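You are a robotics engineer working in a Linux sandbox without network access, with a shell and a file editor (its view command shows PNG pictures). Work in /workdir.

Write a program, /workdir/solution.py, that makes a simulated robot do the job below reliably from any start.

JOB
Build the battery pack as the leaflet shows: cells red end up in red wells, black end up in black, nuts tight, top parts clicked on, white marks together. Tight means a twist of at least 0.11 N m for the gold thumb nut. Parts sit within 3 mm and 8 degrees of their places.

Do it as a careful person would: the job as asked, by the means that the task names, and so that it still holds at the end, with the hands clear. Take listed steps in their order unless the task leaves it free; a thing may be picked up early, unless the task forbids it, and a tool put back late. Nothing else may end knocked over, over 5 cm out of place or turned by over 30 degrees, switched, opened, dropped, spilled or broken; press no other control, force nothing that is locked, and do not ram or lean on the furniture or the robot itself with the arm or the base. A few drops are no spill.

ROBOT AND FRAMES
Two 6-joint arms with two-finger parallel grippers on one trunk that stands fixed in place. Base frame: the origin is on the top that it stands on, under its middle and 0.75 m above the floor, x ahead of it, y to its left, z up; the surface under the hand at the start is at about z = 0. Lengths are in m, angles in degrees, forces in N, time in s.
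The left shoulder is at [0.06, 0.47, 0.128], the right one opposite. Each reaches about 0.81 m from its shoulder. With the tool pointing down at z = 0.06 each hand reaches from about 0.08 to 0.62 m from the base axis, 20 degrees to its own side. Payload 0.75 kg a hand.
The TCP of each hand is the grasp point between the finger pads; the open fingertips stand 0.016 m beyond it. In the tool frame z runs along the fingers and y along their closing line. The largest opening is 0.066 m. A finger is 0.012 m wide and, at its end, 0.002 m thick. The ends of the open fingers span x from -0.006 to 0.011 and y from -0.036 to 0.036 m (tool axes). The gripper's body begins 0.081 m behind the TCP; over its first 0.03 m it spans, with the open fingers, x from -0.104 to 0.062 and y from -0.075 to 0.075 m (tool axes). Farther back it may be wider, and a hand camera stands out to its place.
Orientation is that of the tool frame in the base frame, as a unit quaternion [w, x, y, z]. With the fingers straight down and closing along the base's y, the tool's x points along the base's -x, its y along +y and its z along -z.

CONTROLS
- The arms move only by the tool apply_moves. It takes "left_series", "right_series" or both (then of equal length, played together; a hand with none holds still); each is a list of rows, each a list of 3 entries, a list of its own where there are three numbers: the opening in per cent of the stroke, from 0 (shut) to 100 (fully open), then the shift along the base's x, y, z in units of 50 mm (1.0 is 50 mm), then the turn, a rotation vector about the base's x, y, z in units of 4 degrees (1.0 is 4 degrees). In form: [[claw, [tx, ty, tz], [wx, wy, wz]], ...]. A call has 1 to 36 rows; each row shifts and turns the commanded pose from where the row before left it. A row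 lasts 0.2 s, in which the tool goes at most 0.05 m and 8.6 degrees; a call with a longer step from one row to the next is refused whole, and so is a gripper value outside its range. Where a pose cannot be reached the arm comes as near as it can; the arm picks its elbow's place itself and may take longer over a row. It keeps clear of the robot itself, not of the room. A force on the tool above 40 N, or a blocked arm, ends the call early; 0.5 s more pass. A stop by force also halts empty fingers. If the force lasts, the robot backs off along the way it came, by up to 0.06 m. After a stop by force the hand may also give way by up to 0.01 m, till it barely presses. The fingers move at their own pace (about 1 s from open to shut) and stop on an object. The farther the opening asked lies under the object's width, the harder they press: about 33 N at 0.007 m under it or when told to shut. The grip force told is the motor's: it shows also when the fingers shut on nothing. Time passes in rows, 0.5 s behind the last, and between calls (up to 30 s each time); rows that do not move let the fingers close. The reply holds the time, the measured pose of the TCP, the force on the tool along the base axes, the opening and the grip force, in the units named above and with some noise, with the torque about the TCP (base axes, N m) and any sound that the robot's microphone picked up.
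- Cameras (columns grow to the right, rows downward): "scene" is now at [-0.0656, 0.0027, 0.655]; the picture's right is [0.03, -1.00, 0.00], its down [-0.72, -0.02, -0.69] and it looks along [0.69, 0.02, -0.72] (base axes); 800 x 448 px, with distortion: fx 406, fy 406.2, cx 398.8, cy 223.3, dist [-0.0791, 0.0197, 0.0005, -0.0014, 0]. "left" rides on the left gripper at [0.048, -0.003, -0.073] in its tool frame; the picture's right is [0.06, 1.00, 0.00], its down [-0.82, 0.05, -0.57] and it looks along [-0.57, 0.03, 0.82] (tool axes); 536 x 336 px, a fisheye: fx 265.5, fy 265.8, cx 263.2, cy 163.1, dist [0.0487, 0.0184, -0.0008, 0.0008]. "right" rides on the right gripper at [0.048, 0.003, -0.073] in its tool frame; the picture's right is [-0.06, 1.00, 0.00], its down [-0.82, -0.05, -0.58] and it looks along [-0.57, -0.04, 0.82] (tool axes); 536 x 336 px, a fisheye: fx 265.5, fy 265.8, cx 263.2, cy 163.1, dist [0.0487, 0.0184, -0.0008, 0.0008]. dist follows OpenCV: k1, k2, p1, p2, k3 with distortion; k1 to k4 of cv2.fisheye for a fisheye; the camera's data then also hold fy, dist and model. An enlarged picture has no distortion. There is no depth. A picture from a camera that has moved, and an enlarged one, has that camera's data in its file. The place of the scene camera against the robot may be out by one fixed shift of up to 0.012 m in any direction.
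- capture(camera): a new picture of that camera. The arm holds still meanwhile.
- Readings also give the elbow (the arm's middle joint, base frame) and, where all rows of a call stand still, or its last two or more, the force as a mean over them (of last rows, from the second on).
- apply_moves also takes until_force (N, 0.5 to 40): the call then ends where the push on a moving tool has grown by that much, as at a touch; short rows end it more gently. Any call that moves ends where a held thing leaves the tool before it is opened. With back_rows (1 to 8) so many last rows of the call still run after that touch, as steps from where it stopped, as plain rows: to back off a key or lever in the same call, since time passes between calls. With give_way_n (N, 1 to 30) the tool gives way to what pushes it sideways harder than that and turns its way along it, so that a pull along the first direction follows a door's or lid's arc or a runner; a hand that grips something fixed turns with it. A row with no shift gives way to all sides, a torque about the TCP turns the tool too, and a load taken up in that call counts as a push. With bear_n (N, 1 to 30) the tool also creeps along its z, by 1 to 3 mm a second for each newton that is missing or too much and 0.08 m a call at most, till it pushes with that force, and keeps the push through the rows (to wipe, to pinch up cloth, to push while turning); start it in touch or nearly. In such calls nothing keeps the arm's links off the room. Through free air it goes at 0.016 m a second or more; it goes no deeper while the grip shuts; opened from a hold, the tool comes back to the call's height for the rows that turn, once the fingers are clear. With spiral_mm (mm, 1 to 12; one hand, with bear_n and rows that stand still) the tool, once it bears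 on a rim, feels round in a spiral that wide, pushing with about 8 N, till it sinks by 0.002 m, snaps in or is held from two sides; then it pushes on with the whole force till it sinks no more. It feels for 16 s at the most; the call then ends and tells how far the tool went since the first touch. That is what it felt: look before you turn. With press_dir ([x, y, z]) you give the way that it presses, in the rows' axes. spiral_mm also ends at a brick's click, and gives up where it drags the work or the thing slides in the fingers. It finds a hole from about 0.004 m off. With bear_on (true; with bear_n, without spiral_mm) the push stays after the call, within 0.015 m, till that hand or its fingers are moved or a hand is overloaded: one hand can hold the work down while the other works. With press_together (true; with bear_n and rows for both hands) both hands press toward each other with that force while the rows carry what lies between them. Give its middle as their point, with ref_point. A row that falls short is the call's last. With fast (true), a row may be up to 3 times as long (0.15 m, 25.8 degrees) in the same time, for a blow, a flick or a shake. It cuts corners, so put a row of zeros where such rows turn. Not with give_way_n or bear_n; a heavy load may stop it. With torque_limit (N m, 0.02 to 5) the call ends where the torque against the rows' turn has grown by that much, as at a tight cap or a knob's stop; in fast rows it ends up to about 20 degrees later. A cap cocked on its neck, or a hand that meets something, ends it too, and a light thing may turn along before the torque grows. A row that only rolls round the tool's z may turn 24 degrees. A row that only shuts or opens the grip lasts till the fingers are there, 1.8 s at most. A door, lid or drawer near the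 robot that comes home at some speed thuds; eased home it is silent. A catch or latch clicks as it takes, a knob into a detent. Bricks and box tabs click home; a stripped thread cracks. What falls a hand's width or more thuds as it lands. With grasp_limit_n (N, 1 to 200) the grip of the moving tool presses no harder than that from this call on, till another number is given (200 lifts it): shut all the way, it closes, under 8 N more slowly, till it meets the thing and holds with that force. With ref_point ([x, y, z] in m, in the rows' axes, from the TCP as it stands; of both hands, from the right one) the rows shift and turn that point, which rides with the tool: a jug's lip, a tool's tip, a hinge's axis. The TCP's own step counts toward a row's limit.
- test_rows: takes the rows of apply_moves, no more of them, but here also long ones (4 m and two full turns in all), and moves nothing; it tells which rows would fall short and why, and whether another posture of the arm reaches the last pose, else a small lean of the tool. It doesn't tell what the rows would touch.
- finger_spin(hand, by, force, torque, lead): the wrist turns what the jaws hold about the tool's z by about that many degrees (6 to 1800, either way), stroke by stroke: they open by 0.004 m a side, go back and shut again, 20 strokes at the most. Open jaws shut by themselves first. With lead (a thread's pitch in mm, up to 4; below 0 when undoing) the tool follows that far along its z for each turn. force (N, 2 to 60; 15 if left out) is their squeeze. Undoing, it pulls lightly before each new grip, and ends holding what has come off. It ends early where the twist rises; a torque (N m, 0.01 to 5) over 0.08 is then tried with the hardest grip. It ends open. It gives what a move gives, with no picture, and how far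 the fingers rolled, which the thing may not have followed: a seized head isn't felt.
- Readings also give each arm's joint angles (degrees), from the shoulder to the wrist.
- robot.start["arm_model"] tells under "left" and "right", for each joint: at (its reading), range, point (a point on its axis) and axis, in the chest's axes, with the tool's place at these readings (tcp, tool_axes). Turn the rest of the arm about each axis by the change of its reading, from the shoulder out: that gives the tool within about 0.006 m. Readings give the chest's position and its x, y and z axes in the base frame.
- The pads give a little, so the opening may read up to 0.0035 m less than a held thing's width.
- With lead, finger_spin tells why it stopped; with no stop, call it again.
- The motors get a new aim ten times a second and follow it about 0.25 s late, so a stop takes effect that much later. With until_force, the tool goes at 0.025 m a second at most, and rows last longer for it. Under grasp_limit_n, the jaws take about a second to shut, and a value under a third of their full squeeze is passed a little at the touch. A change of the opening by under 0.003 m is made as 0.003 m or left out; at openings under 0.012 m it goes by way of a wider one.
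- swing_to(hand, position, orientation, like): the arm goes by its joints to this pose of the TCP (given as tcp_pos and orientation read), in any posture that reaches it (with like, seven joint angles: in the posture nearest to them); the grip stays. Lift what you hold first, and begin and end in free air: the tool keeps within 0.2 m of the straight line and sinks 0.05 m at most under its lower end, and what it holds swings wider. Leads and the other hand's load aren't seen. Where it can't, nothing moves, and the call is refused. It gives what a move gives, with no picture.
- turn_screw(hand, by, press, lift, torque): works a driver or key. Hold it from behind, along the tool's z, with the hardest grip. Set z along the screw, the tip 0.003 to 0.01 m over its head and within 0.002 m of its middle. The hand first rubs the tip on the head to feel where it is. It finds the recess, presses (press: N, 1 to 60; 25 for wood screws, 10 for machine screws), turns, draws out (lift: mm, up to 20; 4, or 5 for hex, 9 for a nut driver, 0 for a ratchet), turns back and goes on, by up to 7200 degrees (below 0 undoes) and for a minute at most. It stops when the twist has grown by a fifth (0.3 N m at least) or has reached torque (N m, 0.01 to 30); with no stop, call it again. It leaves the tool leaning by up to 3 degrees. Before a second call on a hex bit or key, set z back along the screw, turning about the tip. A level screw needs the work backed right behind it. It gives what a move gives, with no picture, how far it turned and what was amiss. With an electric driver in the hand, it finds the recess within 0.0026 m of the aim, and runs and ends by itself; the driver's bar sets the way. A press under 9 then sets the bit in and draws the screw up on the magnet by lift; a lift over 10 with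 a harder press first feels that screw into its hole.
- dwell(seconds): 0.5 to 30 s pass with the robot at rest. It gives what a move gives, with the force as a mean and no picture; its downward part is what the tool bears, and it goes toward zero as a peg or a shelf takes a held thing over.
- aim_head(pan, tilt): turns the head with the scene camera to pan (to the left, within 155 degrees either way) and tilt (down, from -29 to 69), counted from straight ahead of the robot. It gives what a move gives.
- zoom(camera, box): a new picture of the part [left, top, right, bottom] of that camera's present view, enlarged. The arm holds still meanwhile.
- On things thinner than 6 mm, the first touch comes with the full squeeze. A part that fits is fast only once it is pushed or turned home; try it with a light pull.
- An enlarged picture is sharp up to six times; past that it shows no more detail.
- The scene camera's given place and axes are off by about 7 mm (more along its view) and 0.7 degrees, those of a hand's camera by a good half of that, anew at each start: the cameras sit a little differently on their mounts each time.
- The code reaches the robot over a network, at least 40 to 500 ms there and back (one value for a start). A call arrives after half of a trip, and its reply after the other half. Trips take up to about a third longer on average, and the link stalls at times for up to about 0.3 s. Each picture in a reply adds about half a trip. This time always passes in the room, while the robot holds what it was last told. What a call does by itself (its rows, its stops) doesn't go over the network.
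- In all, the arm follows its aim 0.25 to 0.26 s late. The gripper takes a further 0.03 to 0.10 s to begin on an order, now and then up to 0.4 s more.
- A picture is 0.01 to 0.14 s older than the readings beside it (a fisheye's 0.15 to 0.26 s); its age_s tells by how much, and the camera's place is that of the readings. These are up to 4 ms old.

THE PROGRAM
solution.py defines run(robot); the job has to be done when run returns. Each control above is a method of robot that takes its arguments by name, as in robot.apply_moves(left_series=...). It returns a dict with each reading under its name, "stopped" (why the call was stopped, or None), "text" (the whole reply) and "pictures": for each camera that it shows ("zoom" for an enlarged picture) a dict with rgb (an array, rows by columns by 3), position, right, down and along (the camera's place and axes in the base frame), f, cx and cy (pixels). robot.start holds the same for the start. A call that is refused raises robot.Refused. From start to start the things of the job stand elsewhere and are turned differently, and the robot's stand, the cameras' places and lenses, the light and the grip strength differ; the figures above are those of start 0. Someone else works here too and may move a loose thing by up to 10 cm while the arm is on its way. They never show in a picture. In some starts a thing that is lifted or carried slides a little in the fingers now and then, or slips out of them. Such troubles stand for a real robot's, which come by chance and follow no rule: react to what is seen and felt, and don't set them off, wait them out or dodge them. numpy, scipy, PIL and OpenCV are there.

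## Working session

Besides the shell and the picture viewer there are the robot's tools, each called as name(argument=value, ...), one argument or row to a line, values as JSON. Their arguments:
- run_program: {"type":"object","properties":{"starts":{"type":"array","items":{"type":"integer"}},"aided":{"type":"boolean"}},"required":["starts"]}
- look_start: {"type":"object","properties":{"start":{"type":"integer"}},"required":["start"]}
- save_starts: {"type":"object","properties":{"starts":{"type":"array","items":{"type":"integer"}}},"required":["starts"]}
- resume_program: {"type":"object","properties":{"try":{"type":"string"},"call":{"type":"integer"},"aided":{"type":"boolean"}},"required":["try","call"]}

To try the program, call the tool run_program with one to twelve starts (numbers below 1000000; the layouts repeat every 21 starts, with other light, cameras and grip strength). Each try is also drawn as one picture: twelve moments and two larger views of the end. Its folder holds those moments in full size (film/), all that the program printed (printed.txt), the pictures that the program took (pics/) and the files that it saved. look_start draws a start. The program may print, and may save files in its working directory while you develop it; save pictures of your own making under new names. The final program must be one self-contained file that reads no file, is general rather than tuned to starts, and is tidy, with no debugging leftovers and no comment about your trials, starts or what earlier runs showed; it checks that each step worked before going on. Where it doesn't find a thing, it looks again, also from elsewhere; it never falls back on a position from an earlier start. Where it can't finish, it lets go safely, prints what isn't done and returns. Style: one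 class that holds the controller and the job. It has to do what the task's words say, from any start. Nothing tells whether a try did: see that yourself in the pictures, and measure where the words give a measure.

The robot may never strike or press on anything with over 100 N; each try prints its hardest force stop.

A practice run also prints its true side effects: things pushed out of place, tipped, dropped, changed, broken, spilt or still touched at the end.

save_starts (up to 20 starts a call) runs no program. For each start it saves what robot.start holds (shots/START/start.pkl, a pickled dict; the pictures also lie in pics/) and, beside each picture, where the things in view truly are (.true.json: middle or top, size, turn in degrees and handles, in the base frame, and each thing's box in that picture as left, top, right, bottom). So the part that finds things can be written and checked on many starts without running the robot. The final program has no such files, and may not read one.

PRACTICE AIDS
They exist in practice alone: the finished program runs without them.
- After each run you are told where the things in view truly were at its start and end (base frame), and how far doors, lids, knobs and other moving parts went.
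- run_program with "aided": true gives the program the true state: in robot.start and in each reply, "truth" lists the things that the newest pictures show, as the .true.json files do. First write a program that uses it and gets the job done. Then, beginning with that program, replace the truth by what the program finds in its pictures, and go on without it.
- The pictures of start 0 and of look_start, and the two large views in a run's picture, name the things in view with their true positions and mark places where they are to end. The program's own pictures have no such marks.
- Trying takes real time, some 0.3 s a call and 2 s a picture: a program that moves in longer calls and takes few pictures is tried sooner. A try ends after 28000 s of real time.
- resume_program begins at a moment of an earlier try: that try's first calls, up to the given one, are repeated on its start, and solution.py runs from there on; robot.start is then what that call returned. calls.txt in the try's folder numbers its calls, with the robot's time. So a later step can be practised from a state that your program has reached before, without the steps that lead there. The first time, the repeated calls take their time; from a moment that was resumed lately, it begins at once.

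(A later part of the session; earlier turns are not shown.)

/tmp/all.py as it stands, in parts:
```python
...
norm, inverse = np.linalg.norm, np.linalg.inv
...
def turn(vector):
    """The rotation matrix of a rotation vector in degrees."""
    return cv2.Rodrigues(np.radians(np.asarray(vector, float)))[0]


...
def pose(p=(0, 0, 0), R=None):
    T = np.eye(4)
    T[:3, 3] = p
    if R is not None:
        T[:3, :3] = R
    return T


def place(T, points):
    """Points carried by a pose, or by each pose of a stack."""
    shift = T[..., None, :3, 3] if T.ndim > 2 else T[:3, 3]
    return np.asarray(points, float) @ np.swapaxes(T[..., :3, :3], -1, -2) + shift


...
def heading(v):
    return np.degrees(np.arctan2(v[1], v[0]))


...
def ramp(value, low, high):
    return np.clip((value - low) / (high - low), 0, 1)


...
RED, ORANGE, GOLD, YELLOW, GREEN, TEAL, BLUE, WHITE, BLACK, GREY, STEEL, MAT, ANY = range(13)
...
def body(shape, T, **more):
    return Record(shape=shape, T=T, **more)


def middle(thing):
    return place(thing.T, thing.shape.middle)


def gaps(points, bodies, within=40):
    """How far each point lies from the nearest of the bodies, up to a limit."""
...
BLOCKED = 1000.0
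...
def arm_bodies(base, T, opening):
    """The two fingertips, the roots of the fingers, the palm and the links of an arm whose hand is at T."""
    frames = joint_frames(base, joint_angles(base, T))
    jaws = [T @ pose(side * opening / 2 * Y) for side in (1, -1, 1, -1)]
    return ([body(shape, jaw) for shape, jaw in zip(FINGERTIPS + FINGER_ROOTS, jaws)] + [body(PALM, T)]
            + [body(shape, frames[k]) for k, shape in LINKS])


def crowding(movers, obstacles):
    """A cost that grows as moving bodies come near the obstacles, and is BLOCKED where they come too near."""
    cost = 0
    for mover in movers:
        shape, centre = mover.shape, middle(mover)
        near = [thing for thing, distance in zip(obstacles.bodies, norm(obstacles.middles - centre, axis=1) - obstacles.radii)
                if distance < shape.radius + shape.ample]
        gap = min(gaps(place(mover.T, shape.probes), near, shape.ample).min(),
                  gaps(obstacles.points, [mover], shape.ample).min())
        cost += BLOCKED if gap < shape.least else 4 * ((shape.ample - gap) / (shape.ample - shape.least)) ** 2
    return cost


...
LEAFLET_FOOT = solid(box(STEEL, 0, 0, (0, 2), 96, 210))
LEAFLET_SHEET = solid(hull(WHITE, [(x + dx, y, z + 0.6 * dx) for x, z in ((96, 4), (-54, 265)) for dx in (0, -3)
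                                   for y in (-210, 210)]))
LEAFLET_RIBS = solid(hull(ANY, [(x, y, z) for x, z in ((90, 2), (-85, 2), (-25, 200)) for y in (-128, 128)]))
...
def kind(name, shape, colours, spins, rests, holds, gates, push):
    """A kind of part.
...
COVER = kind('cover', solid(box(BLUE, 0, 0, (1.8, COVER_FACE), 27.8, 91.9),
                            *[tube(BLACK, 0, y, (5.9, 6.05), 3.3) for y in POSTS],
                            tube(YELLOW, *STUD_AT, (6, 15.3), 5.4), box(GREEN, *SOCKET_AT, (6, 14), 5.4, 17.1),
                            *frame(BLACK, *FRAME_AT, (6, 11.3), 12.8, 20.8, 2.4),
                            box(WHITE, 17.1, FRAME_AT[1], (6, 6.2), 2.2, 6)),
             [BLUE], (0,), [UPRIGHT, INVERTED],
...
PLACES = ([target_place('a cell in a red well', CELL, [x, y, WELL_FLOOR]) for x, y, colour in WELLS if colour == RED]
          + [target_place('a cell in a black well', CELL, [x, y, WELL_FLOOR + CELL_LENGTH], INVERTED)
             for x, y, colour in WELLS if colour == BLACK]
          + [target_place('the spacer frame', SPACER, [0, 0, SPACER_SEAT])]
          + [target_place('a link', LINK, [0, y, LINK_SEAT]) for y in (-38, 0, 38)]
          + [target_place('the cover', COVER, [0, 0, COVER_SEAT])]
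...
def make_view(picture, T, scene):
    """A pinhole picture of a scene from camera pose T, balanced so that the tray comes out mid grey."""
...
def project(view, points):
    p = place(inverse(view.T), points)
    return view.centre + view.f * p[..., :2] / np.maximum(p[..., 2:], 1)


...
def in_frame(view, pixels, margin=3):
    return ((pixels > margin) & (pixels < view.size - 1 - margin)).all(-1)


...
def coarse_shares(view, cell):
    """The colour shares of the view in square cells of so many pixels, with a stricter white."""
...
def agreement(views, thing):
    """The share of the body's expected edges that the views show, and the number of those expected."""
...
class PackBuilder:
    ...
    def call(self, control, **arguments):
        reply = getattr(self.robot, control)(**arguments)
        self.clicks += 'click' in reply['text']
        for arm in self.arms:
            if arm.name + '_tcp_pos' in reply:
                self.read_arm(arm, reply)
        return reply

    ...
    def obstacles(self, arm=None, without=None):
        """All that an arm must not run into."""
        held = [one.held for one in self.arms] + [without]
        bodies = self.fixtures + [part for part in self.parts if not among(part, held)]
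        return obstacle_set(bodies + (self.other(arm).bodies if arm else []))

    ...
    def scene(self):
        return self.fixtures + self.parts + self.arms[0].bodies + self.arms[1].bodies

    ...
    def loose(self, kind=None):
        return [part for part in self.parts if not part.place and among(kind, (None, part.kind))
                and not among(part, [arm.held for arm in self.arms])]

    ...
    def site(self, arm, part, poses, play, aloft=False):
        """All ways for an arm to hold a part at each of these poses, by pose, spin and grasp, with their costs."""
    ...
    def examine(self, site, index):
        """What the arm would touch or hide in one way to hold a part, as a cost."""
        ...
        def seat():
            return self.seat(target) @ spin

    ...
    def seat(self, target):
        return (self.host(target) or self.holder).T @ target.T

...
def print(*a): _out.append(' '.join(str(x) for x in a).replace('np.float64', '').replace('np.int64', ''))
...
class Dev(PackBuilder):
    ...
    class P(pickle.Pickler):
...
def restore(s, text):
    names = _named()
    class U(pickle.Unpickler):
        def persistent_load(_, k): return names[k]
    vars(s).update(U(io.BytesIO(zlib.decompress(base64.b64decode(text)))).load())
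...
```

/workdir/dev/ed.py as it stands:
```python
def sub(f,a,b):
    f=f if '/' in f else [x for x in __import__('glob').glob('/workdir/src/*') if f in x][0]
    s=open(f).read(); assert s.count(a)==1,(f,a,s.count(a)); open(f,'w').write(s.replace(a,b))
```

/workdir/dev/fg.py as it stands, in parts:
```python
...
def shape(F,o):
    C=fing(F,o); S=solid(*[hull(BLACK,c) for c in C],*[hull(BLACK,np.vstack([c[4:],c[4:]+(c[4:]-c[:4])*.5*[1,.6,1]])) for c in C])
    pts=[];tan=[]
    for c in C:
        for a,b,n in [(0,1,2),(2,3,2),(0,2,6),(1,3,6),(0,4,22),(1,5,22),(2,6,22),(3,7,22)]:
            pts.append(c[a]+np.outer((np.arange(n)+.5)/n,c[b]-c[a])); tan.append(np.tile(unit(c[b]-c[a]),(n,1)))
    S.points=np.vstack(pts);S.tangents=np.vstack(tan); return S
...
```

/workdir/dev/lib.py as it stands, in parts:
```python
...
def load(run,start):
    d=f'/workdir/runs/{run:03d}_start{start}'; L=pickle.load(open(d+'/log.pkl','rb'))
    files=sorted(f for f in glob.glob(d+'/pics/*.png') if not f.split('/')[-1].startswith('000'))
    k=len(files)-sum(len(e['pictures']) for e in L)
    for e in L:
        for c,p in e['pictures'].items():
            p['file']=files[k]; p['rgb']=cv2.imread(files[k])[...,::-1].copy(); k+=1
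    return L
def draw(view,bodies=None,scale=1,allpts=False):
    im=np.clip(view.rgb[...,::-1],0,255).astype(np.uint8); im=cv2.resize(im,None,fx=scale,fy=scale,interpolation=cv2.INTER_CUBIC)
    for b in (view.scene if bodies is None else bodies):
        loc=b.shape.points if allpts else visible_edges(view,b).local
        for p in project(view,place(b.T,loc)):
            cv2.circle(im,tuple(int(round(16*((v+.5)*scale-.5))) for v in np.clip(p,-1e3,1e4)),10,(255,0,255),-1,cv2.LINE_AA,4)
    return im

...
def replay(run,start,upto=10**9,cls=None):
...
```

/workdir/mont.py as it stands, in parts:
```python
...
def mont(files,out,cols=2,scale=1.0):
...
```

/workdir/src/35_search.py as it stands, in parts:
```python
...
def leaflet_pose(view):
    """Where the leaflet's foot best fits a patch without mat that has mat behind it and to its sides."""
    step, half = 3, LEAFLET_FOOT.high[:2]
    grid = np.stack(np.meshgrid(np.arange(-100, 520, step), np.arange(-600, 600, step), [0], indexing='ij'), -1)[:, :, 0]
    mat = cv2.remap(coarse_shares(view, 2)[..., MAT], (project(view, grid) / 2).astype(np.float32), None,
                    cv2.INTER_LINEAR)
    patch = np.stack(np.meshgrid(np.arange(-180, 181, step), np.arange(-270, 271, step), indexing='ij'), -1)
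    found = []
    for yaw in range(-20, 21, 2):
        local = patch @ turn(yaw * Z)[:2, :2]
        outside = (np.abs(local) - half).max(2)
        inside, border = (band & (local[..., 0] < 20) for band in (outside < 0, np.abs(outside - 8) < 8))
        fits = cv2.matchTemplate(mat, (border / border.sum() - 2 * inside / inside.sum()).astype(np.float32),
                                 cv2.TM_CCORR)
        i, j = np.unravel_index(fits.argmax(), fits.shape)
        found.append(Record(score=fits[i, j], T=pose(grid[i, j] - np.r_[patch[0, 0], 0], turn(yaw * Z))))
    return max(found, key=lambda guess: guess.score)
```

```bash
cd /workdir; cat dev/r2.py; cat mont.py; python3 - <<'E'
import pickle,json,glob
for f in glob.glob('shots/1/pics/*scene*.true.json'):
    for t in json.load(open(f))['things']: print(t)
E
ls shots/1/pics
```

```text
exec(open('/workdir/dev/lib.py').read())
run,st=map(int,sys.argv[1:3]); want=list(map(int,sys.argv[3:])); ims=[]
class D(Dev):
    def look(s,*a,**k):
        v=super().look(*a,**k)
        if s.n in want: ims.extend(draw(x) for x in v)
        return v
b=replay(run,st,max(want),cls=D)
mont([np.hstack([cv2.copyMakeBorder(a,0,536-448,0,0,0),b]) for a,b in zip(ims[::2],ims[1::2])],'v/a.png',1)
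import sys,cv2,numpy as np
def mont(files,out,cols=2,scale=1.0):
    ims=[cv2.imread(f) if isinstance(f,str) else f for f in files]
    ims=[cv2.resize(i,None,fx=scale,fy=scale,interpolation=cv2.INTER_AREA if scale<1 else cv2.INTER_CUBIC) if scale!=1 else i.copy() for i in ims]
    for f,i in zip(files,ims):
        if isinstance(f,str): cv2.putText(i,f.split('/')[-1][:-4],(3,14),0,0.5,(0,255,255),1)
    h=max(i.shape[0] for i in ims);w=max(i.shape[1] for i in ims)
    rows=(len(ims)+cols-1)//cols
    M=np.zeros((rows*h,cols*w,3),np.uint8)
    for k,i in enumerate(ims): M[k//cols*h:k//cols*h+i.shape[0],k%cols*w:k%cols*w+i.shape[1]]=i
    cv2.imwrite(out,M); print(M.shape)
if __name__=='__main__':
    mont(sys.argv[4:],sys.argv[1],int(sys.argv[2]),float(sys.argv[3]))
{'name': 'pack cell', 'centre': [0.625, -0.14, 0.038], 'size': [0.018, 0.018, 0.065], 'yaw': 90.0, 'tilt': 0, 'foot_top_z': [0.005, 0.07], 'box': [539, 253, 552, 275]}
{'name': 'pack cell', 'centre': [0.625, -0.195, 0.038], 'size': [0.018, 0.018, 0.065], 'yaw': 90.0, 'tilt': 0, 'foot_top_z': [0.005, 0.07], 'box': [562, 257, 578, 279]}
{'name': 'pack cell', 'centre': [0.622, -0.354, 0.038], 'size': [0.018, 0.018, 0.065], 'yaw': 45.0, 'tilt': 0, 'foot_top_z': [0.005, 0.07], 'box': [632, 270, 651, 295]}
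{'name': 'pack cell', 'centre': [0.48, -0.1, 0.038], 'size': [0.018, 0.018, 0.065], 'yaw': -65.0, 'tilt': 0, 'foot_top_z': [0.005, 0.07], 'box': [519, 297, 535, 324]}
{'name': 'pack cell', 'centre': [0.565, -0.195, 0.038], 'size': [0.018, 0.018, 0.065], 'yaw': 90.0, 'tilt': 0, 'foot_top_z': [0.005, 0.07], 'box': [565, 275, 580, 298]}
{'name': 'pack cell', 'centre': [0.552, -0.33, 0.038], 'size': [0.018, 0.018, 0.065], 'yaw': -171.0, 'tilt': 0, 'foot_top_z': [0.005, 0.07], 'box': [626, 291, 647, 318]}
{'name': 'cell spacer frame', 'centre': [0.465, -0.22, 0.022], 'size': [0.177, 0.059, 0.01], 'yaw': 90.0, 'tilt': 0, 'foot_top_z': [0.017, 0.027], 'box': [540, 315, 633, 352]}
{'name': 'cell link', 'centre': [0.648, 0.163, 0.016], 'size': [0.025, 0.058, 0.022], 'yaw': 125.0, 'tilt': 0, 'foot_top_z': [0.005, 0.027], 'box': [413, 237, 427, 255]}
{'name': 'cell link', 'centre': [0.593, 0.252, 0.016], 'size': [0.025, 0.058, 0.022], 'yaw': 163.0, 'tilt': 0, 'foot_top_z': [0.005, 0.027], 'box': [370, 248, 391, 262]}
{'name': 'cell link', 'centre': [0.597, 0.339, 0.016], 'size': [0.025, 0.058, 0.022], 'yaw': -26.0, 'tilt': 0, 'foot_top_z': [0.005, 0.027], 'box': [339, 239, 357, 256]}
{'name': 'pack cover', 'centre': [0.547, 0.455, 0.017], 'size': [0.184, 0.056, 0.015], 'yaw': -7.0, 'tilt': 14, 'foot_top_z': [0.0, 0.033], 'box': [268, 231, 317, 281]}
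{'name': 'gold thumb nut', 'centre': [0.629, -0.306, 0.012], 'size': [0.022, 0.022, 0.014], 'yaw': 114.0, 'tilt': 0, 'foot_top_z': [0.005, 0.019], 'box': [610, 278, 621, 289]}
{'name': 'gold thumb nut', 'centre': [0.587, 0.401, 0.012], 'size': [0.022, 0.022, 0.014], 'yaw': -133.0, 'tilt': 0, 'foot_top_z': [0.005, 0.019]}
{'name': 'balance module', 'centre': [0.457, -0.029, 0.011], 'size': [0.04, 0.025, 0.012], 'yaw': 80.0, 'tilt': 0, 'foot_top_z': [0.005, 0.017], 'box': [479, 311, 501, 329]}
{'name': 'green plug-in fuse', 'centre': [0.54, 0.28, 0.021], 'size': [0.03, 0.01, 0.031], 'yaw': 90.0, 'tilt': 0, 'foot_top_z': [0.005, 0.036], 'box': [355, 257, 369, 268]}
{'name': 'yellow dust cap', 'centre': [0.539, 0.37, 0.013], 'size': [0.018, 0.018, 0.016], 'yaw': -99.0, 'tilt': 0, 'foot_top_z': [0.005, 0.021], 'box': [324, 256, 332, 265]}
000_left.json
000_left.png
000_left.true.json
000_right.json
000_right.png
000_right.true.json
000_scene.json
000_scene.png
000_scene.true.json
```

View /workdir/runs/023_start22/film.png

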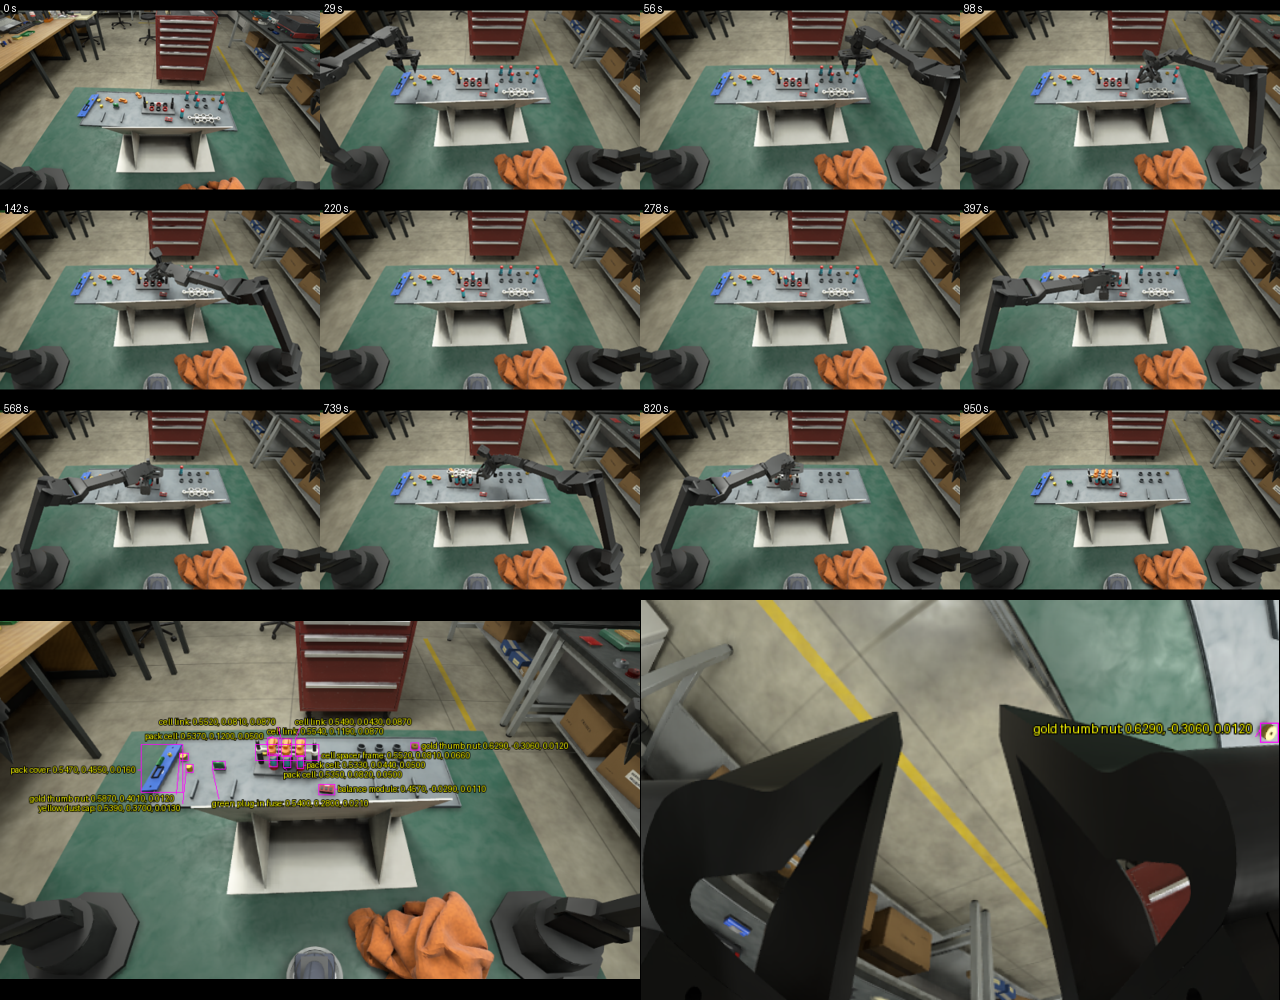

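```bash
cd /workdir; cat > dev/s2.py <<'E'
exec(open('/workdir/dev/lib.py').read())
import builtins; P=builtins.print
run,start,snap=map(int,sys.argv[1:4])
L=pickle.load(open(f'/workdir/runs/{run:03d}_start{start}/log.pkl','rb'))
b=Dev.__new__(Dev); restore(b,open(f'runs/{run:03d}_start{start}/snap_{snap}.txt').read().split()[1])
P('leaflet',[f.T[:3,3].round() for f in b.fixtures[4:5]], [heading(f.T[:3,0]) for f in b.fixtures[4:5]],'holder',b.holder.T[:3,3])
names=['tipA','tipB','rootA','rootB','palm','upper','fore','wrist1','wrist2']
on=['holder','tray','plate','bench','foot','sheet','ribs']
for n in map(int,sys.argv[4:]):
    e=L[n-1]; nm=[k for k in e['args'] if k.endswith('series')][0][:-7]; arm=b.arms[nm=='right']; T=e['post'][nm]['T']
    B=arm_bodies(arm.base,T,1000*e[nm+'_opening']); P(n,nm,T[:3,3].round(),e['post'][nm]['read'].round(1),'elbow',e[nm+'_elbow'],'F',e[nm+'_wrist_force'],'M',e[nm+'_moment'])
    for x,bn in zip(B,names):
        for o,onm in zip(b.fixtures+b.parts,on[:len(b.fixtures)]+[p.kind.name for p in b.parts]):
            g=min(gaps(place(x.T,x.shape.points),[o]).min(),gaps(place(o.T,o.shape.points),[x]).min())
            if g<30:
                pts=place(o.T,o.shape.points); k=gaps(pts,[x]).argmin()
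                P('   ',bn,onm,round(g,1),'at',pts[k].round(),'local',place(inverse(x.T),pts[k]).round())
E
python3 dev/s2.py 23 22 1 119 144 147 148 149;  python3 dev/s2.py 23 22 4 343 344 396; python3 dev/s2.py 23 21 14 1046 1047
```

```text
leaflet [] [] holder [550.13  36.2    5.  ]
119 right [559.  31.  77.] [ 48.7  47.2  60.2 -35.1  27.3  50.2] elbow [0.2319, -0.2739, 0.2878] F [-6.0, -8.1, 11.3] M [-0.09, 0.19, -0.08]
    tipA holder 24.0 at [578.  28.  31.] local [ 28. -20.  40.]
    tipA cell -0.8 at [562.  44.  70.] local [ 1.  1. 12.]
    tipB holder 15.8 at [550. -37.  98.] local [  9. -46. -46.]
    tipB cell -0.4 at [572.  29.  70.] local [-0. -0. 13.]
    rootA cell 27.0 at [559.  31.  82.] local [-4. -8. -3.]
    rootB holder 18.5 at [546. -38.  98.] local [ 12. -45. -49.]
    rootB cell 27.0 at [559.  31.  82.] local [-4.  9. -3.]
    palm holder 22.2 at [547. -43. 112.] local [  1. -58. -59.]
144 right [529.  68. 130.] [49.6 44.8 53.4 -7.6 32.7 16. ] elbow [0.224, -0.277, 0.299] F [-11.8, -14.7, -1.8] M [-0.08, 0.18, -0.08]
147 right [529.  72. 113.] [49.5 47.9 48.9 -4.6 37.  14.6] elbow [0.231, -0.27, 0.2842] F [-21.1, -24.8, -0.1] M [0.25, -0.21, 0.02]
    tipA holder 24.0 at [547. 111.  98.] local [-15.   7.  40.]
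    tipB holder 24.0 at [547. 111.  98.] local [-15.  23.  40.]
148 right [529.  72. 110.] [49.5 48.4 48.4 -4.5 37.7 15. ] elbow [0.2311, -0.269, 0.2819] F [-22.0, -24.0, 3.1] M [0.05, -0.21, 0.02]
    tipA holder 23.1 at [547. 111.  98.] local [-19.   6.  37.]
    tipB holder 23.1 at [547. 111.  98.] local [-19.  23.  37.]
149 right [531.  70. 113.] [49.3 48.2 48.1 -4.6 38.1 14.9] elbow [0.232, -0.2701, 0.283] F [-1.3, -1.6, 2.4] M [-0.32, 0.18, 0.03]
    tipA holder 23.8 at [547. 111.  98.] local [-15.   9.  40.]
    tipB holder 23.8 at [547. 111.  98.] local [-15.  26.  40.]
leaflet [] [] holder [549.65  36.59   5.  ]
343 left [570.  22. 148.] [-54.5  48.2  49.   59.1  56.   97. ] elbow [0.2131, 0.2551, 0.283] F [-3.8, 8.9, 1.3] M [-0.07, -0.14, -0.26]
344 left [571.  22. 150.] [-54.4  48.3  48.7  59.4  55.9  96.8] elbow [0.2131, 0.2559, 0.2828] F [2.0, -1.7, -2.1] M [0.01, 0.18, 0.27]
396 left [562.  48.  74.] [-50.   43.9  64.3  46.6  43.5 109.2] elbow [0.2221, 0.2778, 0.3031] F [2.5, -4.3, 5.9] M [0.16, -0.06, 0.09]
    tipA holder 25.7 at [576.  27.  31.] local [-20.  12.  41.]
    tipA cell 25.9 at [532.  66.  70.] local [-24. -22. -20.]
    tipA cell 14.3 at [530.   7.  82.] local [-11.  36. -26.]
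    tipA cell -7.2 at [558.  33.  82.] local [ 5.  7. -8.]
    tipA cell 26.5 at [564.  65.  72.] local [ -1. -26.   1.]
    tipB holder 24.6 at [549. 112. 112.] local [ 14. -54. -40.]
    tipB cell -6.7 at [541.  71.  82.] local [ -9. -11. -23.]
    tipB cell 11.7 at [568.  45.  70.] local [ 2. 11.  8.]
    tipB cell -2.9 at [561.  67.  83.] local [  5. -10.  -9.]
    rootA cell 26.4 at [532.  66.  70.] local [-24. -22. -20.]
    rootA cell 14.0 at [532.   8.  82.] local [-10.  35. -24.]
    rootA cell 21.8 at [557.  37.  82.] local [ 4.  3. -8.]
    rootA cell 29.0 at [564.  65.  83.] local [  7. -26.  -6.]
    rootB holder 28.2 at [549. 110.  98.] local [  4. -51. -31.]
    rootB cell -2.5 at [529.  74.  83.] local [-18. -13. -32.]
    rootB cell 21.9 at [558.  39.  82.] local [ 4. 19. -8.]
    rootB cell 17.4 at [556.  76.  83.] local [  1. -18. -13.]
leaflet [array([184.,  69.,   0.])] [np.float64(1.4589841173376255)] holder [443.42 -49.28   5.  ]
1046 right [472. -28. 121.] [ 58.6  40.5  54.9 -31.4  65.8  56.6] elbow [0.185, -0.2649, 0.3179] F [7.4, 15.2, 2.0] M [0.05, -0.1, 0.04]
    tipA cover 10.8 at [458. -18. 104.] local [21. -9.  8.]
    tipA cell 24.3 at [461. -34.  82.] local [ 31. -26.  27.]
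    tipA spacer frame 25.8 at [470. -36.  71.] local [ 29. -29.  41.]
    tipA link 25.9 at [453.  -7.  86.] local [34.  2. 20.]
    tipA link 20.9 at [462. -29.  86.] local [ 28. -21.  24.]
    tipA nut 27.2 at [419.  21. 118.] local [ 43.  33. -23.]
    tipB cover 0.4 at [475. -50. 104.] local [ 9. -2. 15.]
    tipB cell 20.6 at [467. -42.  82.] local [26.  7. 29.]
    tipB spacer frame 25.3 at [471. -43.  71.] local [29.  5. 41.]
    tipB link 16.7 at [471. -63.  86.] local [ 22. -15.  28.]
    tipB cell 22.9 at [473. -68.  81.] local [ 23. -19.  33.]
    tipB link 15.2 at [470. -40.  86.] local [21.  8. 28.]
    tipB module 1.2 at [462. -59. 117.] local [ 13. -10.  -3.]
    rootA cover 19.5 at [437. -12. 113.] local [ 33.  -2. -11.]
    rootA nut 27.3 at [419.  21. 118.] local [ 43.  33. -23.]
    rootB cover 22.4 at [441. -59. 109.] local [35. -8. -8.]
    rootB module 16.0 at [442. -66. 117.] local [ 30. -15. -14.]
1047 right [475. -31. 122.] [ 58.2  40.5  54.7 -31.4  66.1  56.5] elbow [0.186, -0.2662, 0.318] F [-0.6, -3.3, -5.8] M [0.27, -0.22, 0.18]
    tipA cover 12.2 at [460. -22. 104.] local [ 22. -10.   8.]
    tipA cell 24.1 at [465. -37.  82.] local [ 30. -26.  28.]
    tipA spacer frame 27.7 at [471. -41.  71.] local [ 31. -30.  41.]
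    tipA link 28.4 at [453.  -7.  86.] local [37.  6. 19.]
    tipA link 20.6 at [466. -32.  86.] local [ 27. -20.  25.]
    tipB cover 1.7 at [477. -54. 104.] local [10. -3. 15.]
    tipB cell 23.2 at [467. -42.  82.] local [29. 10. 28.]
    tipB spacer frame 26.3 at [475. -66.  71.] local [ 30. -15.  42.]
    tipB link 14.5 at [476. -63.  86.] local [ 20. -11.  29.]
    tipB cell 19.8 at [475. -67.  81.] local [ 25. -16.  33.]
    tipB link 17.8 at [470. -40.  86.] local [24. 11. 27.]
    tipB module 2.4 at [464. -65. 117.] local [ 14. -13.  -3.]
    rootA cover 19.9 at [440.  -7. 113.] local [ 33.   6. -10.]
    rootB cover 23.0 at [445. -75. 109.] local [ 35. -21.  -7.]
    rootB module 16.9 at [446. -69. 117.] local [ 30. -15. -13.]
```

```bash
cd /workdir; cat > dev/l1.py <<'E'
exec(open('/workdir/dev/lib.py').read())
import builtins; P=builtins.print
ims=[]
_lp=leaflet_pose
def leaflet_pose(view):
    r=_lp(view); global V; V=view; P(' pose',r.score,r.T[:3,3],heading(r.T[:3,0])); return r
class D(Dev):
    def survey(s): raise End
for a in sys.argv[1:]:
    run,st=map(int,a.split(':')); b=replay(run,st,14,cls=D)
    lf=V.scene[-3:]; P(a,lf[0].T[:3,3],heading(lf[0].T[:3,0]),[agreement([V],x) for x in lf[:2]], 'tray',b.tray.T[:3,3]); ims.append(draw(V,lf[:2]))
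mont(ims,'v/a.png',2,0.8)
E
python3 dev/l1.py 23:21 23:22 15:0 15:1 15:2 15:3 15:4 15:5; python3 - <<'E'
import json,glob
for s in range(20):
    T={}
    for f in glob.glob(f'/workdir/shots/{s}/pics/*.true.json'):
        for t in json.load(open(f))['things']: T[t['name']]=t
    l=[t for n,t in T.items() if 'leaflet' in n]; print(s,[(t['centre'],t['size'],t['yaw']) for t in l], T['cell spacer frame']['centre'], sorted(set(T)-{'pack cell','cell spacer frame','cell link','pack cover','gold thumb nut','balance module','green plug-in fuse','yellow dust cap'}))
E
```

```text
 pose 0.45268288 [179.  72.   0.] 2.0
 pose 0.45268288 [179.  72.   0.] 2.0
 pose 0.45268288 [179.  72.   0.] 2.0
23:21 [183.64  69.1    0.  ] 1.4589841173376255 [(np.float64(0.9801980198019802), 99), (np.float64(0.8490566037735849), 157)] tray [457.2   12.18   5.  ]
 pose 0.050538436 [287. 267.   0.] -8.0
 pose 0.050538436 [287. 267.   0.] -8.0
 pose 0.050538436 [287. 267.   0.] -8.0
23:22 [285.54 267.51  -0.  ] -6.6392974571732415 [(np.float64(0.13186813186813187), 89), (np.float64(0.061855670103092786), 95)] tray [549.21  37.42   5.  ]
 pose 0.4797278 [146.  90.   0.] 4.0
 pose 0.4797278 [146.  90.   0.] 4.0
 pose 0.4797278 [146.  90.   0.] 4.0
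15:0 [150.2   84.78   0.  ] 2.864365601641344 [(np.float64(0.979381443298969), 95), (np.float64(0.8170731707317073), 162)] tray [424.99  34.45   5.  ]
 pose 0.103359416 [272. -12.   0.] 4.0
 pose 0.103359416 [272. -12.   0.] 4.0
 pose 0.103359416 [272. -12.   0.] 4.0
15:1 [277.36  -9.44   0.  ] 2.813680208707426 [(np.float64(0.9791666666666666), 94), (np.float64(0.5819672131147541), 120)] tray [542.84  35.29   5.  ]
 pose 0.6287743 [161. 120.   0.] 0.0
 pose 0.6287743 [161. 120.   0.] 0.0
 pose 0.6287743 [161. 120.   0.] 0.0
15:2 [163.79 115.7    0.  ] -0.9958984517132352 [(np.float64(0.978494623655914), 91), (np.float64(0.8666666666666667), 163)] tray [442.83  19.74   5.  ]
 pose 0.382839 [167. -48.   0.] 0.0
 pose 0.382839 [167. -48.   0.] 0.0
 pose 0.382839 [167. -48.   0.] 0.0
15:3 [168.87 -47.37   0.  ] 0.008394968297250492 [(np.float64(0.979381443298969), 95), (np.float64(0.9415204678362573), 169)] tray [445.85  30.22   5.  ]
 pose 0.3225211 [170.  24.   0.] 0.0
 pose 0.3225211 [170.  24.   0.] 0.0
 pose 0.3225211 [170.  24.   0.] 0.0
15:4 [173.94  22.12   0.  ] 0.033093942529549315 [(np.float64(0.9795918367346939), 96), (np.float64(0.8853503184713376), 155)] tray [444.03  28.59   5.  ]
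 pose 0.6547229 [167.  81.   0.] 0.0
 pose 0.6547229 [167.  81.   0.] 0.0
 pose 0.6547229 [167.  81.   0.] 0.0
15:5 [171.23  79.46   0.  ] 0.6494019194700058 [(np.float64(0.9789473684210527), 93), (np.float64(0.8867924528301887), 157)] tray [433.46  42.28   5.  ]
(1432, 1280, 3)
0 [] [0.365, -0.22, 0.022] []
1 [] [0.465, -0.22, 0.022] []
2 [] [0.365, -0.22, 0.022] []
3 [] [0.365, -0.22, 0.022] []
4 [] [0.365, -0.22, 0.022] []
5 [] [0.365, -0.22, 0.022] []
6 [] [0.415, -0.22, 0.022] []
7 [] [0.465, -0.22, 0.022] []
8 [] [0.415, -0.22, 0.022] []
9 [([0.224, 0.09, 0.133], [0.42, 0.193, 0.265], 90.0)] [0.415, -0.22, 0.022] ['battery pack leaflet']
10 [] [0.365, -0.22, 0.022] []
11 [] [0.465, -0.22, 0.022] []
12 [([0.213, 0.095, 0.133], [0.42, 0.193, 0.265], 85.0)] [0.415, -0.22, 0.022] ['battery pack leaflet']
13 [] [0.415, -0.22, 0.022] []
14 [] [0.365, -0.22, 0.022] []
15 [] [0.365, -0.22, 0.022] []
16 [] [0.365, -0.22, 0.022] []
17 [] [0.365, -0.22, 0.022] []
18 [] [0.365, -0.22, 0.022] []
19 [] [0.415, -0.22, 0.022] []
```

View /workdir/v/a.png

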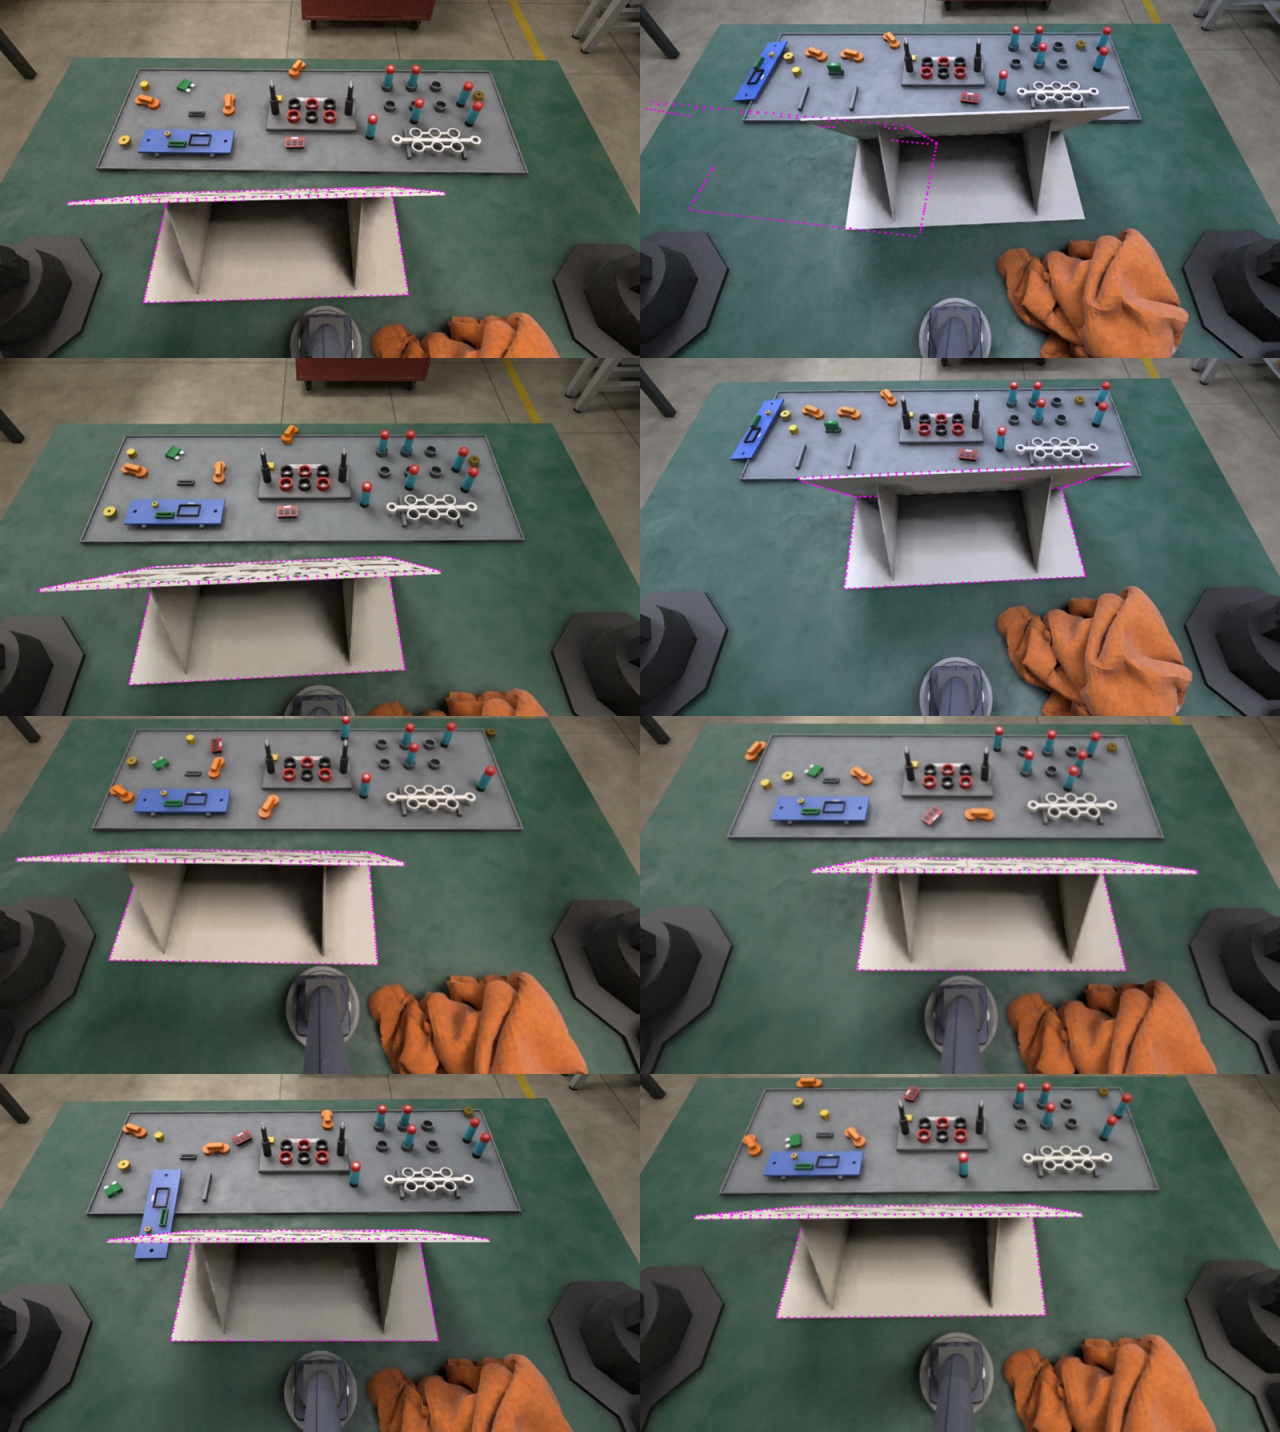

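```bash
cd /workdir; cat dev/ed.py; python3 - <<'E'
exec(open('/workdir/dev/ed.py').read())
sub('35_search','''    mat = cv2.remap(coarse_shares(view, 2)[..., MAT], (project(view, grid) / 2).astype(np.float32), None,
                    cv2.INTER_LINEAR)
''','''    red, green, _ = cv2.split(cv2.remap(cv2.blur(view.rgb, (3, 3)), project(view, grid).astype(np.float32), None,
                                        cv2.INTER_LINEAR))
    greenness = (green - red) / (green + red + 20)
    mat = ramp(greenness / np.percentile(greenness[green > 0], 80), 0.2, 0.5).astype(np.float32)
''')
sub('35_search','''border / border.sum() - 2 * inside''','''border / border.sum() - inside''')
E
python3 dev/l1.py 23:21 23:22 15:0 15:1 15:2 15:3 15:4 15:5 14:9 | uniq
```

```text
def sub(f,a,b):
    f=f if '/' in f else [x for x in __import__('glob').glob('/workdir/src/*') if f in x][0]
    s=open(f).read(); assert s.count(a)==1,(f,a,s.count(a)); open(f,'w').write(s.replace(a,b))
 pose 0.9072725 [179.  69.   0.] 0.0
23:21 [183.63  69.09   0.  ] 1.453986070822318 [(np.float64(0.9801980198019802), 99), (np.float64(0.8553459119496856), 157)] tray [457.2   12.18   5.  ]
 pose 0.93808454 [281.  -6.   0.] 2.0
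23:22 [283.28  -6.6    0.  ] 2.643922681687071 [(np.float64(0.9696969696969697), 97), (np.float64(0.5128205128205128), 115)] tray [549.21  37.42   5.  ]
 pose 0.90490216 [146.  84.   0.] 2.0
15:0 [150.2   84.77   0.  ] 2.863547918510696 [(np.float64(0.979381443298969), 95), (np.float64(0.8170731707317073), 162)] tray [424.99  34.45   5.  ]
 pose 0.93560946 [275.  -9.   0.] 2.0
15:1 [277.35  -9.43   0.  ] 2.809133682706982 [(np.float64(0.9795918367346939), 96), (np.float64(0.5819672131147541), 120)] tray [542.84  35.29   5.  ]
 pose 0.87484664 [161. 117.   0.] 0.0
15:2 [163.79 115.69   0.  ] -0.9962302327517469 [(np.float64(0.978494623655914), 91), (np.float64(0.8666666666666667), 163)] tray [442.83  19.74   5.  ]
 pose 0.9027531 [167. -48.   0.] 0.0
15:3 [168.87 -47.37   0.  ] 0.008394968297250492 [(np.float64(0.979381443298969), 95), (np.float64(0.9415204678362573), 169)] tray [445.85  30.22   5.  ]
 pose 0.9535691 [173.  21.   0.] 0.0
15:4 [173.94  22.12   0.  ] 0.03349434838014872 [(np.float64(0.9795918367346939), 96), (np.float64(0.89171974522293), 155)] tray [444.03  28.59   5.  ]
 pose 0.9618768 [167.  81.   0.] 0.0
15:5 [171.23  79.46   0.  ] 0.6494019194700058 [(np.float64(0.9789473684210527), 93), (np.float64(0.8867924528301887), 157)] tray [433.46  42.28   5.  ]
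 pose 0.96643203 [209.  93.   0.] 0.0
14:9 [210.04  91.6    0.  ] -0.2254530144801989 [(np.float64(0.979381443298969), 95), (np.float64(0.6412213740458015), 129)] tray [474.6   29.43   5.  ]
(1790, 1280, 3)
```

```bash
cd /workdir; sed -i "s/^P('leaflet'/if len(b.fixtures)==4: b.fixtures+=[body(sh,pose([283.3,-6.6,0],turn(2.64*Z))) for sh in (LEAFLET_FOOT,LEAFLET_SHEET,LEAFLET_RIBS)]\nP('leaflet'/" dev/s2.py; python3 dev/s2.py 23 22 1 119 144 147 148 149 204 242 | grep -v "tip\|root\|palm";  python3 dev/s2.py 23 22 4 296 343 344 396 449 526 564 607| grep -v "tip\|root\|palm"; tail -12 runs/023_start22/printed.txt; sed -n '/^LINKS/,+4p' src/20_arm.py
```

```text
leaflet [array([283.,  -7.,   0.])] [np.float64(2.6399999999999992)] holder [550.13  36.2    5.  ]
119 right [559.  31.  77.] [ 48.7  47.2  60.2 -35.1  27.3  50.2] elbow [0.2319, -0.2739, 0.2878] F [-6.0, -8.1, 11.3] M [-0.09, 0.19, -0.08]
    upper sheet 17.5 at [ 237. -219.  264.] local [103.  29. 311.]
    fore sheet -14.1 at [ 238. -201.  265.] local [ 7. 40. 56.]
144 right [529.  68. 130.] [49.6 44.8 53.4 -7.6 32.7 16. ] elbow [0.224, -0.277, 0.299] F [-11.8, -14.7, -1.8] M [-0.08, 0.18, -0.08]
    upper sheet 25.7 at [ 237. -219.  264.] local [115.  25. 307.]
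    fore sheet 1.4 at [ 238. -191.  265.] local [24. 42. 70.]
147 right [529.  72. 113.] [49.5 47.9 48.9 -4.6 37.  14.6] elbow [0.231, -0.27, 0.2842] F [-21.1, -24.8, -0.1] M [0.25, -0.21, 0.02]
    upper sheet 13.0 at [ 237. -219.  264.] local [ 97.  25. 313.]
    fore sheet -10.7 at [ 238. -191.  265.] local [11. 43. 58.]
148 right [529.  72. 110.] [49.5 48.4 48.4 -4.5 37.7 15. ] elbow [0.2311, -0.269, 0.2819] F [-22.0, -24.0, 3.1] M [0.05, -0.21, 0.02]
    upper sheet 11.1 at [ 238. -219.  264.] local [ 94.  24. 315.]
    fore sheet -11.9 at [ 238. -201.  265.] local [10. 36. 49.]
149 right [531.  70. 113.] [49.3 48.2 48.1 -4.6 38.1 14.9] elbow [0.232, -0.2701, 0.283] F [-1.3, -1.6, 2.4] M [-0.32, 0.18, 0.03]
    upper sheet 11.7 at [ 238. -219.  264.] local [ 95.  25. 314.]
    fore sheet -10.6 at [ 238. -201.  265.] local [11. 37. 49.]
204 left [532.  76.  82.] [-44.   42.5  55.2  10.4  62.6 -32. ] elbow [0.2371, 0.298, 0.309] F [1.0, -2.4, -0.7] M [0.3, 0.13, 0.04]
242 right [527.  -2.  84.] [ 52.5  42.2  64.8 -41.5  43.4  67.5] elbow [0.2101, -0.275, 0.3101] F [-0.9, -0.1, 2.9] M [-0.35, 0.02, -0.2]
    fore sheet 0.5 at [ 238. -191.  265.] local [21. 26. 85.]
leaflet [array([283.,  -7.,   0.])] [np.float64(2.6399999999999992)] holder [549.65  36.59   5.  ]
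296 left [554.  74.  71.] [-51.6  41.2  74.8  66.3  44.4  85.5] elbow [0.211, 0.28, 0.3149] F [-1.5, 1.7, 6.3] M [0.07, -0.08, 0.03]
    fore sheet 8.1 at [218. 201. 264.] local [ 16. -56.  81.]
343 left [570.  22. 148.] [-54.5  48.2  49.   59.1  56.   97. ] elbow [0.2131, 0.2551, 0.283] F [-3.8, 8.9, 1.3] M [-0.07, -0.14, -0.26]
    upper sheet 16.0 at [219. 201. 264.] local [104. -39. 324.]
    fore sheet -11.6 at [220. 193. 265.] local [ 10. -42.  56.]
344 left [571.  22. 150.] [-54.4  48.3  48.7  59.4  55.9  96.8] elbow [0.2131, 0.2559, 0.2828] F [2.0, -1.7, -2.1] M [0.01, 0.18, 0.27]
    upper sheet 15.6 at [219. 201. 264.] local [104. -39. 324.]
    fore sheet -11.6 at [220. 193. 265.] local [ 10. -42.  55.]
396 left [562.  48.  74.] [-50.   43.9  64.3  46.6  43.5 109.2] elbow [0.2221, 0.2778, 0.3031] F [2.5, -4.3, 5.9] M [0.16, -0.06, 0.09]
    fore sheet 4.1 at [226. 201. 254.] local [ 26. -57.  71.]
449 left [539.  92.  82.] [-34.   34.5  74.1 -24.8  42.   41. ] elbow [0.241, 0.3471, 0.3418] F [-7.9, 5.8, 2.7] M [-0.01, -0.08, 0.03]
526 right [553.   5.  76.] [ 37.4  45.5  60.2  36.7  37.9 -45.6] elbow [0.263, -0.3152, 0.295] F [0.8, -0.8, 4.9] M [-0.09, 0.23, 0.24]
    fore sheet 21.6 at [ 249. -218.  248.] local [35. 81. 50.]
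564 left [546.  52. 101.] [-48.9  45.2  50.6  26.5  61.1 125.3] elbow [0.2279, 0.2779, 0.297] F [-6.0, 7.3, -4.6] M [-0.12, -0.24, -0.15]
    upper sheet 28.0 at [ 389. -205.    4.] local [ 594. -208.  430.]
    fore sheet 10.7 at [222. 201. 260.] local [ 29. -66.  55.]
607 left [554.  89. 106.] [-45.2  41.4  55.6  23.5  61.1 -50.9] elbow [0.2309, 0.297, 0.3129] F [-10.5, 8.8, 1.9] M [0.08, -0.04, -0.01]
    fore sheet 28.0 at [222. 201. 260.] local [ 45. -85.  67.]
LINKS = [(1, solid(box(BLACK, 0, 0, (60, 300), 20, 20), box(BLACK, 30, 0, (275, 325), 52, 46))),
         (2, solid(box(BLACK, 0, 0, (-20, 70), 22, 54), box(BLACK, 0, 0, (70, 200), 20, 26))),
         (3, solid(box(BLACK, 0, 0, (-110, 15), 24, 32))),
         (4, solid(box(BLACK, 0, 0, (-15, 60), 24, 38)))]
```

```bash
cd /workdir; python3 - <<'E'
exec(open('/workdir/dev/ed.py').read())
sub('40_class',"self.clicks += 'click' in reply['text']","self.clicks += any(sound in reply['text'] for sound in ('click', 'snap'))")
sub('20_arm','''def crowding(movers, obstacles):
    """A cost that grows as moving bodies come near the obstacles, and is BLOCKED where they come too near."""
    cost = 0
    for mover in movers:
        shape, centre = mover.shape, middle(mover)
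        near = [thing for thing, distance in zip(obstacles.bodies, norm(obstacles.middles - centre, axis=1) - obstacles.radii)
                if distance < shape.radius + shape.ample]
        gap = min(gaps(place(mover.T, shape.probes), near, shape.ample).min(),
                  gaps(obstacles.points, [mover], shape.ample).min())
        cost += BLOCKED if gap < shape.least else 4 * ((shape.ample - gap) / (shape.ample - shape.least)) ** 2
    return cost
''','''def crowding(movers, obstacles, berth=0):
    """A cost that grows as moving bodies come near the obstacles, and is BLOCKED where they come too near.

    Each body wants the room that is ample for it, or the berth if that is wider.
    """
    cost = 0
    for mover in movers:
        shape, room = mover.shape, max(mover.shape.ample, berth)
        distances = norm(obstacles.middles - middle(mover), axis=1) - obstacles.radii
        near = [thing for thing, distance in zip(obstacles.bodies, distances) if distance < shape.radius + room]
        gap = min(gaps(place(mover.T, shape.probes), near, room).min(), gaps(obstacles.points, [mover], room).min())
        cost += BLOCKED if gap < shape.least else 4 * ((room - gap) / (room - shape.least)) ** 2
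    return cost
''')
E
cat > dev/s3.py <<'E'
exec(open('/workdir/dev/lib.py').read())
import builtins; P=builtins.print
def snap(run,start,k):
    b=Dev.__new__(Dev); restore(b,open(f'runs/{run:03d}_start{start}/snap_{k}.txt').read().split()[1]); b.n=0; b.log=[]
    if len(b.fixtures)==4: b.fixtures+=[body(sh,pose([283.3,-6.6,0],turn(2.64*Z))) for sh in (LEAFLET_FOOT,LEAFLET_SHEET,LEAFLET_RIBS)]
    return b
E
cat > /tmp/a.py <<'E'
exec(open('/workdir/dev/s3.py').read())
b=snap(23,22,10); c=b.loose(COVER)[0]; P(c.T,c.score)
L=load(23,22)
ims=[]
for n in range(9,34):
    e=L[n-1]
    if e['control']=='zoom':
        v=make_view(e['pictures']['zoom'],b.eye,b.fixtures+b.parts); p=project(v,middle(c))
        if in_frame(v,p,100): ims+=[draw(v,[]),draw(v,[c])]; P(n)
mont(ims[:4],'v/a.png',2)
for arm in b.arms:
    s=b.site(arm,c,[c.T],14); e=b.site(arm,c,[b.seat(PLACES[10])],7)
    P(arm.name,(s.cost<1000).sum(),(e.cost<1000).sum(),((s.cost<1000)&(e.cost<1000)).sum())
    for nm,st in (('start',s),('end',e)):
        ok=[(h,round(st.cost[0,0,h]+b.examine(st,(0,0,h)),1)) for h in np.flatnonzero(st.cost[0,0]<1000)]
        ok=[x for x in ok if x[1]<1000]; P(nm,len(ok),sorted(ok,key=lambda x:x[1])[:8])
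E
python3 /tmp/a.py
```

```text
[[ -0.12   0.99  -0.   555.75]
 [ -0.97  -0.12   0.23 460.25]
 [  0.23   0.03   0.97   7.66]
 [  0.     0.     0.     1.  ]] 0.6692506459948321
9
13
27
28
29
30
33
(896, 1600, 3)
left 252 226 0
start 166 [(np.int64(90), np.float64(2.1)), (np.int64(91), np.float64(2.1)), (np.int64(92), np.float64(2.1)), (np.int64(93), np.float64(2.2)), (np.int64(94), np.float64(2.2)), (np.int64(95), np.float64(2.2)), (np.int64(89), np.float64(2.3)), (np.int64(96), np.float64(2.3))]
end 144 [(np.int64(7), np.float64(2.6)), (np.int64(9), np.float64(2.6)), (np.int64(6), np.float64(2.7)), (np.int64(8), np.float64(2.7)), (np.int64(157), np.float64(3.0)), (np.int64(213), np.float64(3.0)), (np.int64(214), np.float64(3.0)), (np.int64(64), np.float64(3.1))]
right 0 48 0
start 0 []
end 46 [(np.int64(634), np.float64(6.0)), (np.int64(624), np.float64(6.1)), (np.int64(633), np.float64(6.1)), (np.int64(623), np.float64(6.2)), (np.int64(625), np.float64(6.3)), (np.int64(329), np.float64(6.4)), (np.int64(337), np.float64(6.4)), (np.int64(336), np.float64(6.5))]
```

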